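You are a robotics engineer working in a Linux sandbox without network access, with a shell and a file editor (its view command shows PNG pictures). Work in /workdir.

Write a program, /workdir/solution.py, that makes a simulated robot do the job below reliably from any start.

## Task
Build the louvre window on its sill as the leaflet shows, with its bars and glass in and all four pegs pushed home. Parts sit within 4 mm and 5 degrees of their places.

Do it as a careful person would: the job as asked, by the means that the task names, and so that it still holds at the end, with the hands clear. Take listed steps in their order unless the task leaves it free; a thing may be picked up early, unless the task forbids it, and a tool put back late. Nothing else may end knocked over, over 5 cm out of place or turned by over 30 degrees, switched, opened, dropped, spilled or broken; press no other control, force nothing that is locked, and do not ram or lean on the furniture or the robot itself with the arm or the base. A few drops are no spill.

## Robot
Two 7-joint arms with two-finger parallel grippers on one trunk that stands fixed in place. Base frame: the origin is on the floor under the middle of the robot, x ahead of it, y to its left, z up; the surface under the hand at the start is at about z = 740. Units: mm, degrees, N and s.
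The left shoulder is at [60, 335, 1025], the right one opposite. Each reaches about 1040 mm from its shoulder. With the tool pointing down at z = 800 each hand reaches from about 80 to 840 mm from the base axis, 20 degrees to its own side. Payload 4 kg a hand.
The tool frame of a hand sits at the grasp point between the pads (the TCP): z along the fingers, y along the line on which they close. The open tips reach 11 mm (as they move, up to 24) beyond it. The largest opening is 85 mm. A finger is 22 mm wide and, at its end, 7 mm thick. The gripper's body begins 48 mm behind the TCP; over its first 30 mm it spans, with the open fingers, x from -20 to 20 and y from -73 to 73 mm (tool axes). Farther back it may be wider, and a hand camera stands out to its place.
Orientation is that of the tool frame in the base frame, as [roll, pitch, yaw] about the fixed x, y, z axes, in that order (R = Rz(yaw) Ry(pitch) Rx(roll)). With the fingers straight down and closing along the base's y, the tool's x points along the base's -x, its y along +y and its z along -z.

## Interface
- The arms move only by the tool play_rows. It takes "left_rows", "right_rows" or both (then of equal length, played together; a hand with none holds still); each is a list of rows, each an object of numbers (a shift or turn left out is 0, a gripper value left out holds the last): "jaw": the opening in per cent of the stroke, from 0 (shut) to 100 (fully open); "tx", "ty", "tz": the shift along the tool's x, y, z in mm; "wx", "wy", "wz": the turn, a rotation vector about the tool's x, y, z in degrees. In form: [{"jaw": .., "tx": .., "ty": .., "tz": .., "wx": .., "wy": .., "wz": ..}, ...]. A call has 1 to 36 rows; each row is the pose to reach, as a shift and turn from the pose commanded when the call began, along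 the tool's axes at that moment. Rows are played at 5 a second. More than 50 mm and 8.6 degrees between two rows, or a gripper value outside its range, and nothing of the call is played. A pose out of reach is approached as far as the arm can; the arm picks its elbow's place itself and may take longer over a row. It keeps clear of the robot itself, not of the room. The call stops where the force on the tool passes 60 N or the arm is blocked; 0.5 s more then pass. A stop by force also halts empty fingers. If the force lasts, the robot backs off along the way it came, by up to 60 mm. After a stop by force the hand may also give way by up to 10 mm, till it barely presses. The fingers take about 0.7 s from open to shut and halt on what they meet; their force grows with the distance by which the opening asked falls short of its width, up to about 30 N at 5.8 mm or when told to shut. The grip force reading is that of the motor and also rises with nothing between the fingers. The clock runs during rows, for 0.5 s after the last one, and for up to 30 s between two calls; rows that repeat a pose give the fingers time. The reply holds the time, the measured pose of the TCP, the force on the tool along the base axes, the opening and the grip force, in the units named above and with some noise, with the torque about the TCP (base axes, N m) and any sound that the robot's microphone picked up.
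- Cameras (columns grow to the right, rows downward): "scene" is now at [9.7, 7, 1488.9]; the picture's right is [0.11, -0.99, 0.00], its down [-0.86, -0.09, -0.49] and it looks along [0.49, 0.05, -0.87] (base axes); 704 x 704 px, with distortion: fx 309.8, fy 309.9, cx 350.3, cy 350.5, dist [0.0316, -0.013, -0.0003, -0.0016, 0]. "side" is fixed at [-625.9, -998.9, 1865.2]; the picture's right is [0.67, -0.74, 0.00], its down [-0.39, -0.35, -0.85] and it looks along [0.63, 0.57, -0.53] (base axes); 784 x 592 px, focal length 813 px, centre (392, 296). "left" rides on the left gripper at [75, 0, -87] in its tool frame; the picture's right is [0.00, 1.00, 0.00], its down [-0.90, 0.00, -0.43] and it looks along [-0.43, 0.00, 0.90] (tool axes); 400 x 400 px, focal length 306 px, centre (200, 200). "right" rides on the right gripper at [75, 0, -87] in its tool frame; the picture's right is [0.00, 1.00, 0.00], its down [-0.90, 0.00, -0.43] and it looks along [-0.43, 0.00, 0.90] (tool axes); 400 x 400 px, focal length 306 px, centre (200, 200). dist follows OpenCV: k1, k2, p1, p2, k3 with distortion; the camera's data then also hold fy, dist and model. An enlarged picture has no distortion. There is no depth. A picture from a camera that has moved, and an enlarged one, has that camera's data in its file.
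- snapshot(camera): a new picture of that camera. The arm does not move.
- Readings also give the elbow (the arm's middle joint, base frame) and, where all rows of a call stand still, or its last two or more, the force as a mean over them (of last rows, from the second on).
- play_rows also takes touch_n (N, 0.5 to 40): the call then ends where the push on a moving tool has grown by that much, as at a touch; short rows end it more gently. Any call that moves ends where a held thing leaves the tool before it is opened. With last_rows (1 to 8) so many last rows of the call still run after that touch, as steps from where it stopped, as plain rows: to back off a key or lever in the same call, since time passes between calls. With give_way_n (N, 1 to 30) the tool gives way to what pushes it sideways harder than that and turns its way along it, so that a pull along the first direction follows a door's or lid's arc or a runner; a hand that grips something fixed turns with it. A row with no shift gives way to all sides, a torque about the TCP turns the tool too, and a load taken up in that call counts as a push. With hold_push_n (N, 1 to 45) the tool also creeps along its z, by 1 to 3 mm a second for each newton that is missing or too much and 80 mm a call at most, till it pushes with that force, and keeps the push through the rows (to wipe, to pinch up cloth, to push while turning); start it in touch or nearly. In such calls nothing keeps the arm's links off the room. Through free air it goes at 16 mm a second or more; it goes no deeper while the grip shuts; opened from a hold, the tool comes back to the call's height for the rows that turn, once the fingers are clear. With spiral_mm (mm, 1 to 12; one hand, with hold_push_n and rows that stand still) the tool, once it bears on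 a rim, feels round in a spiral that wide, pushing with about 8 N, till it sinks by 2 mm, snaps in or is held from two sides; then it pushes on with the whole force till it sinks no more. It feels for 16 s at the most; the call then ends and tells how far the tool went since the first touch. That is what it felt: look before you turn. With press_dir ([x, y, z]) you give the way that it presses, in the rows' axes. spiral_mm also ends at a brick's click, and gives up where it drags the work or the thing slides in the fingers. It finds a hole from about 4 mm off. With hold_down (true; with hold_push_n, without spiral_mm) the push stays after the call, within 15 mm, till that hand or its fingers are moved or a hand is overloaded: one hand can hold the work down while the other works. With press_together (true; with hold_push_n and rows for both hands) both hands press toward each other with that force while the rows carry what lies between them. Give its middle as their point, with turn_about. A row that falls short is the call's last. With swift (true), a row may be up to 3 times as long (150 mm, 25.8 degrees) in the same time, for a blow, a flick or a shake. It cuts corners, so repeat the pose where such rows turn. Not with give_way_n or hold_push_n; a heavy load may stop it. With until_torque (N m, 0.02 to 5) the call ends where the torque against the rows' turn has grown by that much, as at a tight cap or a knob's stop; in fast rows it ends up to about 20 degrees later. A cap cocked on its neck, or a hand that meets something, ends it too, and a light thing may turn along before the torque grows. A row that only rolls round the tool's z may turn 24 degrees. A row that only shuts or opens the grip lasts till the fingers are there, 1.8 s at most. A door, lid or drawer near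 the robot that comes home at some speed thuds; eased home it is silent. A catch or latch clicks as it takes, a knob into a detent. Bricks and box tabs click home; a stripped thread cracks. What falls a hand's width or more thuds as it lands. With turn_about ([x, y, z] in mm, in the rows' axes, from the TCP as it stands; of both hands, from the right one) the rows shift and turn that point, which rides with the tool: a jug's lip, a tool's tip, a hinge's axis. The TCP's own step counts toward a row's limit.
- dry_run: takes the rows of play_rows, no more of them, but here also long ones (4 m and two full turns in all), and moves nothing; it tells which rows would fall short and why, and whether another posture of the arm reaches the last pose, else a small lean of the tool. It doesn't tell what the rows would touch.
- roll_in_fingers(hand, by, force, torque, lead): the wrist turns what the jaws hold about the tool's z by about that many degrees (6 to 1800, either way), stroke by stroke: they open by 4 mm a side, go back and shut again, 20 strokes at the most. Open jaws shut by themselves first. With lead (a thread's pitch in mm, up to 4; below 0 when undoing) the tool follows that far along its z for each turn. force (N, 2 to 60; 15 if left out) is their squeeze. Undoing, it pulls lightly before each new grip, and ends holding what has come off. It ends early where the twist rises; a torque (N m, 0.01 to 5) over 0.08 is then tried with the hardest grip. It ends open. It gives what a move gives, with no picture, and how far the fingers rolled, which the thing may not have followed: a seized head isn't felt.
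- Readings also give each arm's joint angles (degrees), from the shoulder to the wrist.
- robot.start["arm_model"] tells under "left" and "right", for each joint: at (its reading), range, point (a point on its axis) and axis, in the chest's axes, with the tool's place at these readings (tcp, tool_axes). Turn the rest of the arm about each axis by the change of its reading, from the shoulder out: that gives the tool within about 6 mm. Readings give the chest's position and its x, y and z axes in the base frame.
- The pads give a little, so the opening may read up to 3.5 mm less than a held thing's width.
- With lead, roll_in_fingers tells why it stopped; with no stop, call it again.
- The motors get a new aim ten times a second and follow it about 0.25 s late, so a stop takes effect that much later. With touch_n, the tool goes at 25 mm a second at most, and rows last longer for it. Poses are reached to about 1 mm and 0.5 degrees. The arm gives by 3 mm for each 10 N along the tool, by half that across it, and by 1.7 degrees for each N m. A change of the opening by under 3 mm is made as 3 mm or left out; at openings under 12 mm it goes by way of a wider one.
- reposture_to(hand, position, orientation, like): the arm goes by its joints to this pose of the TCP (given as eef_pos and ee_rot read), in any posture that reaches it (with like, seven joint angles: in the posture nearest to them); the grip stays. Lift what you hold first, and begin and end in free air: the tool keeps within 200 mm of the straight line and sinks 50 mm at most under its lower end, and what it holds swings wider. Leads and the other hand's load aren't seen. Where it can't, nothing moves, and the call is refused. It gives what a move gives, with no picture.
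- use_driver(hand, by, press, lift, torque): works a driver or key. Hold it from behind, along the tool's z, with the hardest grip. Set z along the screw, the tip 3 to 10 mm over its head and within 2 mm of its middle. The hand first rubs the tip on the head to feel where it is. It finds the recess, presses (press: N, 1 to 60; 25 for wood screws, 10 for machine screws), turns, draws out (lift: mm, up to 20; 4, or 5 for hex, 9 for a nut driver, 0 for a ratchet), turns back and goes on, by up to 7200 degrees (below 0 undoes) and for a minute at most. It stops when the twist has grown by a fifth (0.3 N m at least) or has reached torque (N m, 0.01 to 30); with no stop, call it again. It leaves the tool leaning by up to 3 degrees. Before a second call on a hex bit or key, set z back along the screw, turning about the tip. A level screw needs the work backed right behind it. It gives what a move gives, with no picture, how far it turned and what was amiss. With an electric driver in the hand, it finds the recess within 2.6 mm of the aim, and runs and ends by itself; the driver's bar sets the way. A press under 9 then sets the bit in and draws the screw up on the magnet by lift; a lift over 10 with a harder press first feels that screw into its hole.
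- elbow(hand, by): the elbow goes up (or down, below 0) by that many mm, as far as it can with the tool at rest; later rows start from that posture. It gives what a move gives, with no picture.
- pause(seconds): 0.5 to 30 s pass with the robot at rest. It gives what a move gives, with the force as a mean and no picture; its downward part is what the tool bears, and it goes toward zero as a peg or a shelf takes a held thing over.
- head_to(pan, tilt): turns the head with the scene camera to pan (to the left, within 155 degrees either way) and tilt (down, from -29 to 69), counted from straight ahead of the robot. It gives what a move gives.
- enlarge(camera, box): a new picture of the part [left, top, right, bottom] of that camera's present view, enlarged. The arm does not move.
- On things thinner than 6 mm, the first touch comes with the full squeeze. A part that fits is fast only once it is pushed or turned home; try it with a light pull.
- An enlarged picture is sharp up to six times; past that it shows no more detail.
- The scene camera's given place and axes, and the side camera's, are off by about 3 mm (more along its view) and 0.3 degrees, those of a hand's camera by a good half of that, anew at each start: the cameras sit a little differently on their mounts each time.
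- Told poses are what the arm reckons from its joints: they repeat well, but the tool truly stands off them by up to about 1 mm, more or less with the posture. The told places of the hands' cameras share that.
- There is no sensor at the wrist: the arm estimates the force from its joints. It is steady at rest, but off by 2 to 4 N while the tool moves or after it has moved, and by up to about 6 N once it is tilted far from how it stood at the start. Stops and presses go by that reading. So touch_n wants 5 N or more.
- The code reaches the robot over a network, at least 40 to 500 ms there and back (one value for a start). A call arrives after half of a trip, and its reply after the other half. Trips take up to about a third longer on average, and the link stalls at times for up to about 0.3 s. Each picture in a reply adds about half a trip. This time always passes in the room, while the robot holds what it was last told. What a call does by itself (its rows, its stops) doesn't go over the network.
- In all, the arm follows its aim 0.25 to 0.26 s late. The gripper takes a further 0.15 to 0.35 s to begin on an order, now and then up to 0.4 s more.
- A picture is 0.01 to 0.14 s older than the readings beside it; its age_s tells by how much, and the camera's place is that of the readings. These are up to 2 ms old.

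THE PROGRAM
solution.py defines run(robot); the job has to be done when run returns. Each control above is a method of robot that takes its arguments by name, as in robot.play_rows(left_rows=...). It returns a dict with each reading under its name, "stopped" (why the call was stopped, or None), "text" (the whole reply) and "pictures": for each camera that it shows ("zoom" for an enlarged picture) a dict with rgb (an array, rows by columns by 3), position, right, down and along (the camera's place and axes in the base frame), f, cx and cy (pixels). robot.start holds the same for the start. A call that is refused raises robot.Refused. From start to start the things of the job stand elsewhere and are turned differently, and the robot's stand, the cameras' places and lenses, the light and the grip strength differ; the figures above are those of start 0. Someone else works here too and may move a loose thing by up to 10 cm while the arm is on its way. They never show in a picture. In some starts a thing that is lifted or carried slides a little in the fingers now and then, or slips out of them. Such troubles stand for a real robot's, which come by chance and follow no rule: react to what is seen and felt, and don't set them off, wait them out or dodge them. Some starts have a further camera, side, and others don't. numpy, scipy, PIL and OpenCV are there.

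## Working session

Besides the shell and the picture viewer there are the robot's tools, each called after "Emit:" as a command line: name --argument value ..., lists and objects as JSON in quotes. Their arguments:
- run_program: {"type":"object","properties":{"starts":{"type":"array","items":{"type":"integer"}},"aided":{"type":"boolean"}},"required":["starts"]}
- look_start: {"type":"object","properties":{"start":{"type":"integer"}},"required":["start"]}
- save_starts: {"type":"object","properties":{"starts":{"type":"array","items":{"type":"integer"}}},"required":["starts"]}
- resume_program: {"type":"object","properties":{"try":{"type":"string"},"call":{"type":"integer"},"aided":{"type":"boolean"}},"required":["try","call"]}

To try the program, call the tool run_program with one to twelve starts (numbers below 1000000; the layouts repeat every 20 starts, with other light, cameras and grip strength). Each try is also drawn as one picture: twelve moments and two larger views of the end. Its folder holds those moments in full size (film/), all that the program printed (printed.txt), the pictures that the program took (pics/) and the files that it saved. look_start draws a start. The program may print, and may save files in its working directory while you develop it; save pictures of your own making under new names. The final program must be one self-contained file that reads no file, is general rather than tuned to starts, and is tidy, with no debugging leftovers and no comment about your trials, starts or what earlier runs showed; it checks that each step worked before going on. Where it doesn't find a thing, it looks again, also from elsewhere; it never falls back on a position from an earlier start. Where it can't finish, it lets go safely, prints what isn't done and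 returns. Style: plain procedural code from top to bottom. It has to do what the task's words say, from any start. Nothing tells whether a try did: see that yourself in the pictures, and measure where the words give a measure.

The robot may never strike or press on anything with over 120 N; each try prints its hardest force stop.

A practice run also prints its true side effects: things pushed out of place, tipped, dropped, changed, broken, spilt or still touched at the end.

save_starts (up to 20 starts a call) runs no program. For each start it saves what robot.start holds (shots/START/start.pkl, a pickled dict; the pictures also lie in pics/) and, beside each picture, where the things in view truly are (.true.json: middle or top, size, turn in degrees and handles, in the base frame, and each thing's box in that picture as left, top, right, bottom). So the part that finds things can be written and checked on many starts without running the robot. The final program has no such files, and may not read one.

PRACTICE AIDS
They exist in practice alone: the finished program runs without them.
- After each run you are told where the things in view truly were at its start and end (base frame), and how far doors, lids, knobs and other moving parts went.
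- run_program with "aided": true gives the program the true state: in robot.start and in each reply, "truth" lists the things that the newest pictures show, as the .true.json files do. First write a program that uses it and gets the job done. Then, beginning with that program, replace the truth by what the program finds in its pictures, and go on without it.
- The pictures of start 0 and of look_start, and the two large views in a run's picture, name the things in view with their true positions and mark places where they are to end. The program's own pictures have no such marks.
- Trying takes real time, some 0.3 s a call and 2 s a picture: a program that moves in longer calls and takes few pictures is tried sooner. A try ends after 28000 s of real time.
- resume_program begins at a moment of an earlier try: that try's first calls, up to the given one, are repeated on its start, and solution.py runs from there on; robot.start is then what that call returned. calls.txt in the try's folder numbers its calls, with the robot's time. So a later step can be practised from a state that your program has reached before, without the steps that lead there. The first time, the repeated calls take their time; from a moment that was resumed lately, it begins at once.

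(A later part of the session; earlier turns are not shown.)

View /tmp/a.png

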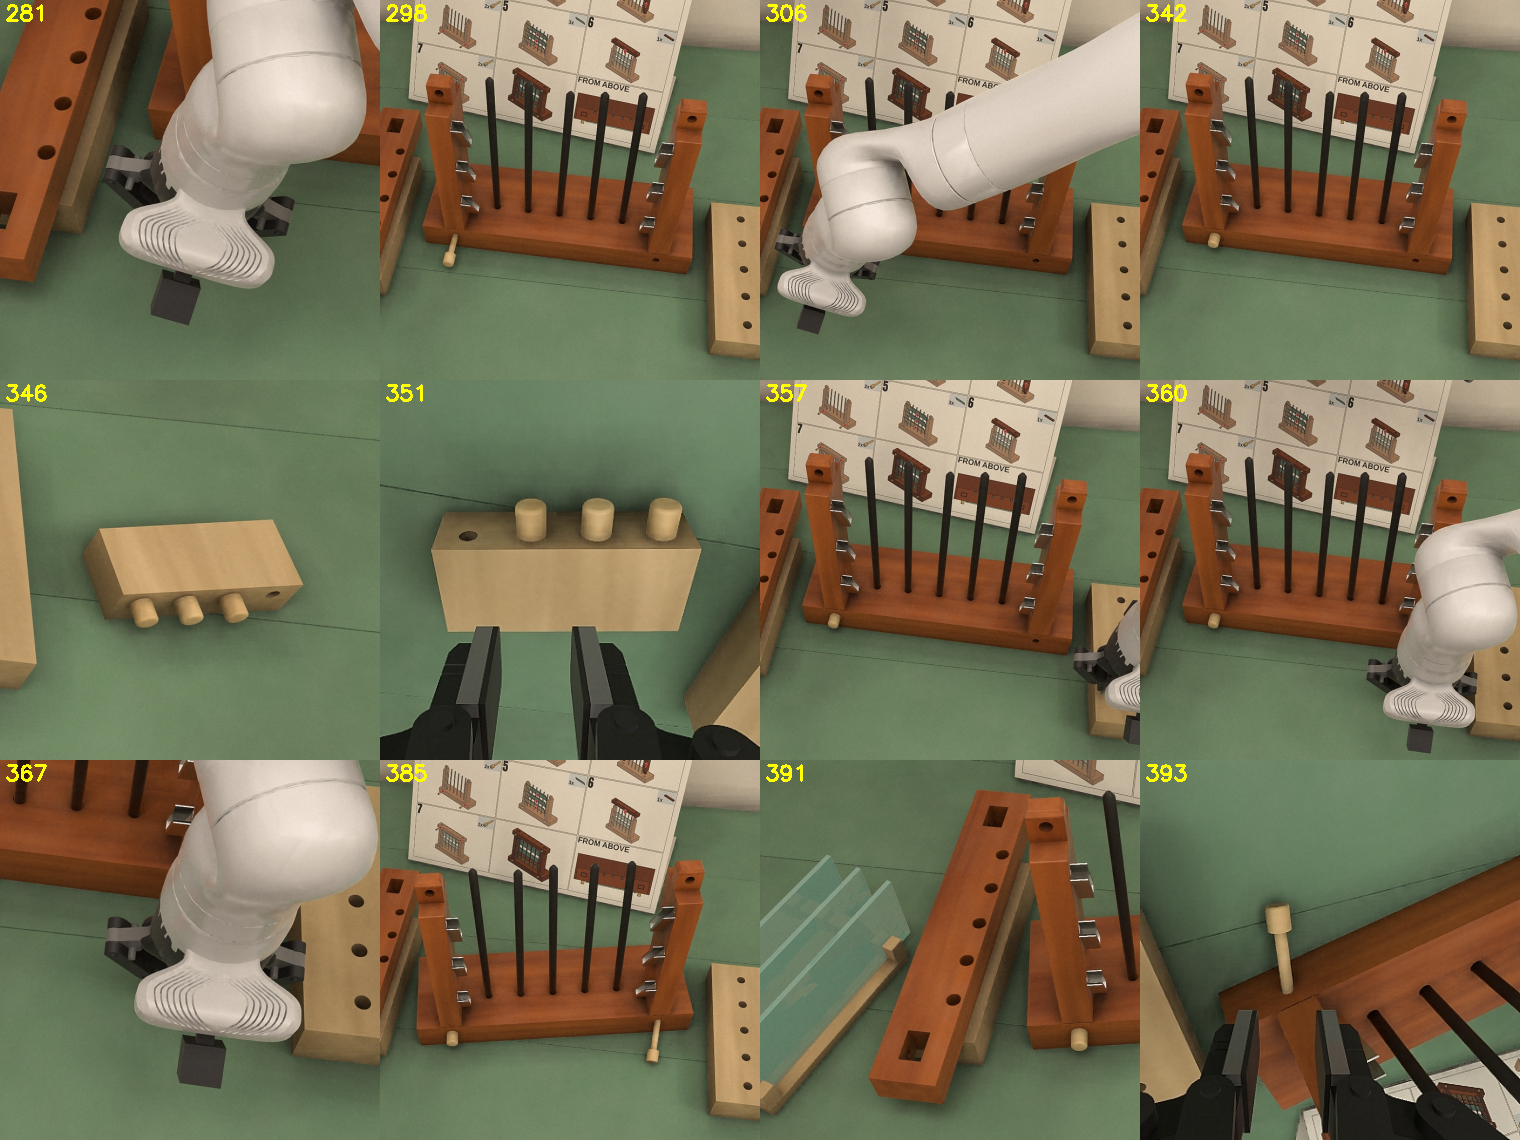

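```bash
cd /workdir; cmp solution.py bak11/final.py && echo same; wc -l dev/*.py solution.py; cat dev/60_steps.py
```

```text
same
   260 dev/10_head.py
   321 dev/20_vision.py
   258 dev/30_motion.py
   165 dev/40_find.py
   164 dev/50_handle.py
   306 dev/60_steps.py
   363 dev/70_recover.py
    72 dev/80_job.py
    18 dev/90_run.py
    47 dev/base0.py
     5 dev/cases.py
    80 dev/dbg.py
    11 dev/fuse.py
     4 dev/hook1.py
    10 dev/hook2.py
    30 dev/hook3.py
    50 dev/ik.py
     7 dev/lay.py
    74 dev/off.py
    27 dev/t1.py
    22 dev/t10.py
    14 dev/t11.py
    30 dev/t12.py
    51 dev/t13.py
    12 dev/t14.py
    16 dev/t15.py
    15 dev/t16.py
    47 dev/t2.py
    23 dev/t20.py
    34 dev/t21.py
    11 dev/t22.py
    21 dev/t23.py
    29 dev/t24.py
    12 dev/t25.py
    18 dev/t26.py
    30 dev/t27.py
    16 dev/t28.py
    37 dev/t3.py
     7 dev/t30.py
    10 dev/t31.py
    26 dev/t32.py
    10 dev/t33.py
    12 dev/t34.py
     7 dev/t35.py
    11 dev/t36.py
    11 dev/t37.py
    18 dev/t4.py
    10 dev/t5.py
    30 dev/t6.py
    13 dev/t7.py
     8 dev/t8.py
    16 dev/t9.py
    65 dev/tools.py
    13 dev/up.py
     5 dev/v.py
  1886 solution.py
  4868 total

# ---------------------------------------------------------------- bars, jambs and glass

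def bar_seat(hole):
    """A bar's place on the sill, turned so that the right hand reaches it at ease."""
    seat = shift(BAR_X, hole * BAR_PITCH, -BAR_DEPTH)
    heading = np.degrees(np.arctan2(*(apply(job["sill"]["pose"], seat[:3, 3]) - SHOULDER["right"])[1::-1]))
    return seat @ turn("z", (heading - yaw_of(job["sill"]["pose"])) / 2 - 10)


def lean_back(bar):
    """Leans a bar that the right hand has in its hole away from the robot, where it stays. Upright, it would not."""
    foot = job["sill"]["pose"] @ shift(*bar["seat"][:3, 3])
    goal = foot @ turn("y", np.degrees(BAR_SWAY / BAR_LENGTH)) @ inverse(foot) @ seat_of(bar)
    step = (goal - bar["pose"])[:2] @ BAR_TOP
    settle("right", shift(*step) @ tool_pose("right"))
    call("play_rows", right_rows=[{"jaw": 13.5 / 0.85}] * 4)


def put_bar(bar):
    hand = "right"
    pick(bar, opening=30, hover=60, lift=72, about=turn("z", yaw_of(bar["seat"]) * (bar["holder"] is job["rack"])))
    move(hand, tool_for(hand, raised(seat_of(bar), BAR_DEPTH + 39)))
    insert(hand, [job["sill"]], seat_of(bar), (0, 0, BAR_DEPTH), (0, 0, 0), 9, gap=39)
    lean_back(bar)
    let_go(hand, 30, 45)


def put_jamb(jamb):
    """From the stand, a jamb is carried low over the sill, in front of the bars."""
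    hand, sill = "left", job["sill"]
    pick(jamb, opening=55, hover=60, lift=56)
    check_sill()
    (x, y, _), place = apply(inverse(sill["pose"]), jamb["pose"][:3, 3]), jamb["seat"][:2, 3]
    way = [(x, y - 50), (-57, JAMB_Y)] if y > 190 else [(-125, y)]
    way += [(way[-1][0], place[1]), place]
    move(hand, *[tool_for(hand, sill["pose"] @ shift(x, y, TENON + 26)) for x, y in way], stride=14.0)
    insert(hand, [sill], seat_of(jamb), (0, 0, TENON), (0, 0, -TENON), 12, gap=26)
    let_go(hand, 55)


def put_blade(blade):
    """The lowest blade is measured before the next clip up, where the arm hides neither of its ends."""
    hand, seat = "left", seat_of(blade)
    higher = CLIP_PITCH * (blade["seat"][2, 3] < CLIP_PITCH)
    pick(blade, opening=24, hover=170, lift=90)
    approach(hand, tool_for(hand, raised(seat, higher) @ shift(z=125)), height=1110)
    insert(hand, [job["sill"], *job["jambs"]], seat, (0, 0, CLIP_DEPTH + 8), (0, 0, 0), 8, gap=28, higher=higher)
    let_go(hand, 16, 70)


# ---------------------------------------------------------------- the head rail

def bar_leans():
    """How far the top of each bar is off its hole, as seen from the head and, across that, from the right hand."""
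    sill, views = job["sill"], view_window()
    for y in (-150, -60):
        travel("right", shift(*apply(sill["pose"], (-50, y, 315))) @ turn("z", 45) @ pointing(15), opening=85)
        views.append(look("right"))
    for bar in job["bars"]:
        bar["pose"] = seat_of(bar)
        measure(views, bar, (0, 0, 0, 1.8, 1.8, 0), (0.3, 0.3, 0.3, 1.2, 1.2, 0))
    draw(views, job["bars"] + [sill])  #D
    return np.array([(inverse(sill["pose"]) @ bar["pose"] - bar["seat"])[:2] @ BAR_TOP for bar in job["bars"]])


def gather_bars():
    """Makes the bars all lean alike, so that the holes of the head rail can meet them. Gives how far their tops are off."""
    hand = "right"
    for _ in range(8):
        leans = bar_leans()
        note("LEANS", *map(fmt, leans))  #D
        middle = (leans.min(0) + leans.max(0)) / 2
        if norm(leans - middle).max() < 2:
            return middle
        for bar, lean in zip(job["bars"], leans):
            if norm(lean - (BAR_SWAY + 0.5, 0)) > 1.5:
                grip = shift(*(bar["pose"] - seat_of(bar))[:3] @ BAR_TOP) @ seat_of(bar) @ shift(-5, 0, BAR_LENGTH + 4) @ pointing(22)
                travel(hand, backed(grip, 30), 24, height=1045)
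                settle(hand, grip)
                set_jaws(hand, 0)
                lean_back(bar)
                set_jaws(hand, 24)
                move(hand, backed(tool_pose(hand), 30), stride=15.0)
    raise Trouble("the bars do not stand in line")


def pick_rail():
    pick(job["rail"], opening=74, hover=150, lift=45)


def set_rail_aside():
    """Lays the head rail on the empty stand of the jambs. From the table it is carried low, round the window."""
    hand, rail, stand = "left", job["rail"], job["stand"]
    low = not rail["holder"]
    height = 870 if low else 1100
    if rail["holder"] is job[hand]:
        travel(hand, parking(hand))
    find(stand)
    pick_rail()
    if low:
        ahead, along = job["sill"]["pose"][:3, :2].T
        start = aloft(hand, tool_pose(hand), height)
        move(hand, start, shift(*along * (along @ (stand["pose"] - rail["pose"])[:3, 3]) - 20 * ahead) @ start, stride=25.0)
    travel(hand, tool_for(hand, shift(*apply(stand["pose"], (0, 0, 32 + 20))) @ turn("z", -90)), height=height)
    views = [look("scene", corners(stand), 20), look(hand)]
    note("stand", [v["id"] for v in views], [len(outline(v, stand)) for v in views], fmt([support([v], stand) for v in views], 2)); draw(views, [stand])  #D
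    if low and measure(views, stand, (8, 8, 0, 0, 0, 3), ON_TABLE) < 0.35:
        raise Trouble("the stand of the jambs is not where it was")
    note("stand after", fmt([support([v], stand) for v in views], 2))  #D
    put_down(hand)
    find_rail()


def clear_rail():
    """Moves the head rail if it lies in the way of the sill's pegs."""
    rail = job["rail"]
    for _ in range(3):
        if not rail["holder"]:
            find_rail()
            x, y, _ = apply(inverse(job["sill"]["pose"]), corners(rail)).T
            if x.max() < -62 - PEG_ROOM or y.mean() > 220 or rail["pose"][2, 3] > TABLE + 50:
                return
        set_rail_aside()
    raise Trouble("the head rail lies in the way of the pegs")


def put_rail(rail):
    hand, sill = "left", job["sill"]
    if rail["holder"]:
        set_rail_aside()
    lean = gather_bars()
    find_rail()
    pick_rail()
    seat = seat_of(rail)
    approach(hand, tool_for(hand, raised(seat, TENON + 25)), height=1100)
    insert(hand, [sill, *job["jambs"]], raised(seat, 22), (0, 0, TENON - 22), (0, 0, -32), 8, gap=25, short=0)
    # The jambs have as much play as the bars, so the rail can go to meet those while it is on the tenons.
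    over_bars = seat @ shift(*0.85 * lean)
    settle(hand, tool_for(hand, raised(over_bars, 18)))
    if not slide_in(hand, over_bars, -UP, 8, short=4):
        draw_out(hand, 45 * UP)
        raise Trouble("the head rail rests on a bar")
    move(hand, shift(*(seat - over_bars)[:2, 3], 1) @ tool_pose(hand), stride=2.0)
    slide_in(hand, seat, -UP, 8, short=4)
    let_go(hand, 85, 40)


# ---------------------------------------------------------------- pegs

def peg_grip(roll=0):
    return turn("x", roll) @ GRIPS["peg"][1]


def gap_to_rack(points):
    pose, half = solids_of(job["rack"])[0]
    return (np.abs(apply(inverse(pose), points)) - half)[:, :2].max(1).min()


def next_peg(y):
    """An end peg of the block for the hole on that side, with the roll of the grip, away from the other pegs, that the arm needs."""
    pegs = contents(job["block"])
    if not pegs: return job["pegs"][0]  #D
    attempt(find, job["rack"])
    find(job["block"])

    def cost(choice):
        peg, roll = choice
        fingers = apply(peg["pose"] @ peg_grip(roll), list(itertools.product((-11, 11), (-21, 21), (-5, 24))))
        drawn = peg["pose"] @ shift(-PEG_SHAFT - 6) @ peg_grip(roll)
        return strain("right", drawn) + 20 * max(-gap_to_rack(fingers), 0) + abs(roll - 19 * (y > 0)) / 100
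    peg, roll = min([(pegs[0 if roll >= 0 else -1], roll) for roll in ROLLS], key=cost)
    peg.update(roll=roll, slack=True)
    return peg


def room_for_pegs(pegs):
    """The least shift of the peg block that lets the fingers draw each peg out past the bar rack."""
    sweep = [(x, y, 0) for x in range(-88, 1, 4) for y in (-21, 0, 21)]
    points = np.vstack([corners(job["block"])] + [apply(peg["pose"], sweep) for peg in pegs])
    steps = sorted(((x, y, 0) for x in range(-44, 45, 2) for y in range(-44, 1, 2)), key=np.linalg.norm)
    return next((step for step in steps if gap_to_rack(points + step) > 1), (0, 0, 0))


def fetch_peg(peg):
    """Draws a peg out of the block."""
    hand, block = "right", job["block"]
    pick(peg, opening=22, hover=100, lift=0, about=turn("x", peg["roll"]))
    aside = shift(*room_for_pegs([peg] + contents(block)))
    note("aside", fmt(aside[:3, 3]), "roll", peg["roll"])  #D
    relocate(block, aside @ block["pose"])
    move(hand, aside @ tool_pose(hand), tool_for(hand, aside @ peg["pose"] @ shift(-PEG_SHAFT - 6)), stride=6.0)
    job[hand]["trail"] = [tool_pose(hand)]


def rolled(hand, axis, tool, liked, rolls=ROLLS):
    """The turn about a peg's axis that lets the arm reach a tool pose, given in the peg's frame, with its wrist clear of the other arm."""
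    def cost(roll):
        pose = axis @ turn("x", roll) @ tool
        across = -SIDE[hand] * apply(pose, (0, 0, -WRIST))[1]
        return strain(hand, pose) + max(across - 175, 0) + abs(roll - liked) / 100
    return turn("x", min(rolls, key=cost))


def back_beam(peg):
    """Sets the shut left fingers against the back of the beam, in line with the peg."""
    seat = seat_of(peg)
    tool = shift(11.5 - 2 * peg["seat"][0, 3], 0, -3) @ pointing(0, 90) @ shift(z=-24)
    goal = seat @ rolled("left", seat, tool, -19 if peg["seat"][1, 3] > 0 else 0) @ tool
    behind = shift(*7 * seat[:3, 0]) @ goal
    approach("left", raised(behind, 30), opening=0)
    descend("left", behind)
    feel("left", goal, 6, stride=1.0)
    note("backed", fmt(apply(inverse(seat) @ tool_pose("left"), (0, 0, 24)) + (2 * peg["seat"][0, 3], 0, 0)), fmt(job["last"]["left_force"]), job["last"]["left_joint angles"], job["last"]["left_elbow"])  #D


def hands_off(peg):
    """Takes both hands away along the peg's axis, the right one upward as well."""
    way = seat_of(peg)[:3, 0]
    move("left", shift(*8 * way) @ tool_pose("left"), stride=5.0)
    move("right", shift(*-12 * way) @ tool_pose("right"), shift(*40 * UP - 40 * way) @ tool_pose("right"), stride=10.0)


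def peg_rolls(peg):
    """The rolls of the hand to try at a peg's hole: a quarter turn round the one it was taken with, as far as there is room."""
    low, high = (-18, 75) if peg["beam"] is job["rail"] else (-18, 50) if peg["seat"][1, 3] > 0 else (-45, 30)
    easy = [roll for roll in range(low, high + 1) if strain("right", seat_of(peg) @ shift(-36) @ peg_grip(roll)) < 25] or [30]
    first = (easy[0] + easy[-1]) / 2 - 45
    return np.clip(first + (peg["roll"] + np.array([0, 15, -15, 30, -30, 45]) - first) % 90, easy[0], easy[-1])


def bring_peg(peg, roll):
    """Brings a peg to its hole, and sets its tip in."""
    hand, seat = "right", seat_of(peg)
    start = seat @ turn("x", roll) @ shift(8 - PEG_SHAFT)
    goal = tool_for(hand, start @ shift(-28))
    beside = tool_for(hand, seat @ shift(-70, -230 - peg["seat"][1, 3], 50))
    travel(hand, beside, height=max(tool_pose(hand)[2, 3], beside[2, 3]))
    check_sill()
    move(hand, raised(goal, 50 if peg["beam"] is job["sill"] else 0), goal)
    back_beam(peg)
    insert(hand, [peg["beam"]], start, (-8, 0, 0), (PEG_SHAFT, 0, 0), 8, gap=20, short=3.5)


def line_up_peg(peg, roll):
    """Draws the held peg back until only its tip is in the hole, and sets it straight, at that roll."""
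    hand, mouth, tip = "right", seat_of(peg) @ shift(3 - PEG_SHAFT), (PEG_SHAFT, 0, 0)
    move(hand, shift(*apply(mouth, tip) - apply(peg["pose"], tip)) @ tool_pose(hand), stride=3.0)
    settle(hand, tool_for(hand, mouth @ turn("x", roll)), apply(inverse(tool_pose(hand)) @ peg["pose"], tip))
    note("rolled", roll, fmt(between(seat_of(peg), peg["pose"])), fmt(job["last"]["right_force"]), job["last"]["right_joint angles"])  #D


def wedge_peg(peg, rolls):
    """Presses the held peg a little way into its hole. Tells whether it bites.

    One that goes in slack would not stay, so it is drawn back to the mouth and tried at the other rolls.
    """
    for roll in (*rolls, None, None):
        if np.isfinite(press(seat_of(peg)[:3, 0], 0, 18)):
            return True
        if roll is not None:
            line_up_peg(peg, roll)
    return False


def start_peg(peg):
    """Takes a peg from the block, or where it lies slack in its hole, and wedges it as far as the grip bears."""
    rolls = peg_rolls(peg)
    if peg["holder"] is job["block"]:
        fetch_peg(peg)
    peg.update(slack=True, loose=True, roll=19)
    if peg["holder"] is job["sill"]:
        pick(peg, opening=22, hover=100, lift=0, about=turn("x", peg["roll"]))
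        back_beam(peg)
        line_up_peg(peg, rolls[0])
    else:
        bring_peg(peg, rolls[0])
    peg["slack"] = not wedge_peg(peg, rolls[1:])
    peg.update(holder=None, astray=True)
    set_jaws("right", 24)


def push_peg(peg):
    """Pushes a peg home with the edge of the shut right fingertips, held so that the wrist bears little of it."""
    hand, seat = "right", seat_of(peg)
    proud = -between(seat, peg["pose"])[0]
    lean, low, rolls = (20, 4, ROLLS) if peg["beam"] is job["sill"] else (55, 1, ROLLS + (35, 45, 55))
    tool = shift(-proud - PEG_HEAD - 14, 0, -low) @ pointing(lean) @ shift(11, 0, -24)
    ready = seat @ rolled(hand, seat, tool, 19 if peg["seat"][1, 3] > 0 else 0, rolls) @ tool
    approach(hand, raised(ready, 35), opening=0)
    back_beam(peg)
    descend(hand, ready)
    settle(hand, shift(*8 * seat[:3, 0]) @ ready)
    peg["loose"] = not -3 < press(seat[:3, 0], proud + 6, 44) < 7


def put_peg(peg):
    if peg["beam"] is job["sill"]:
        clear_rail()
    off = between(seat_of(peg), peg["pose"])
    askew = off[0] < -46 or (off[0] < -36 and norm(off[4:]) > 6.5)
    if peg["holder"] is job["sill"] and not (peg["slack"] or askew):
        push_peg(peg)
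    else:
        start_peg(peg)
    hands_off(peg)
```

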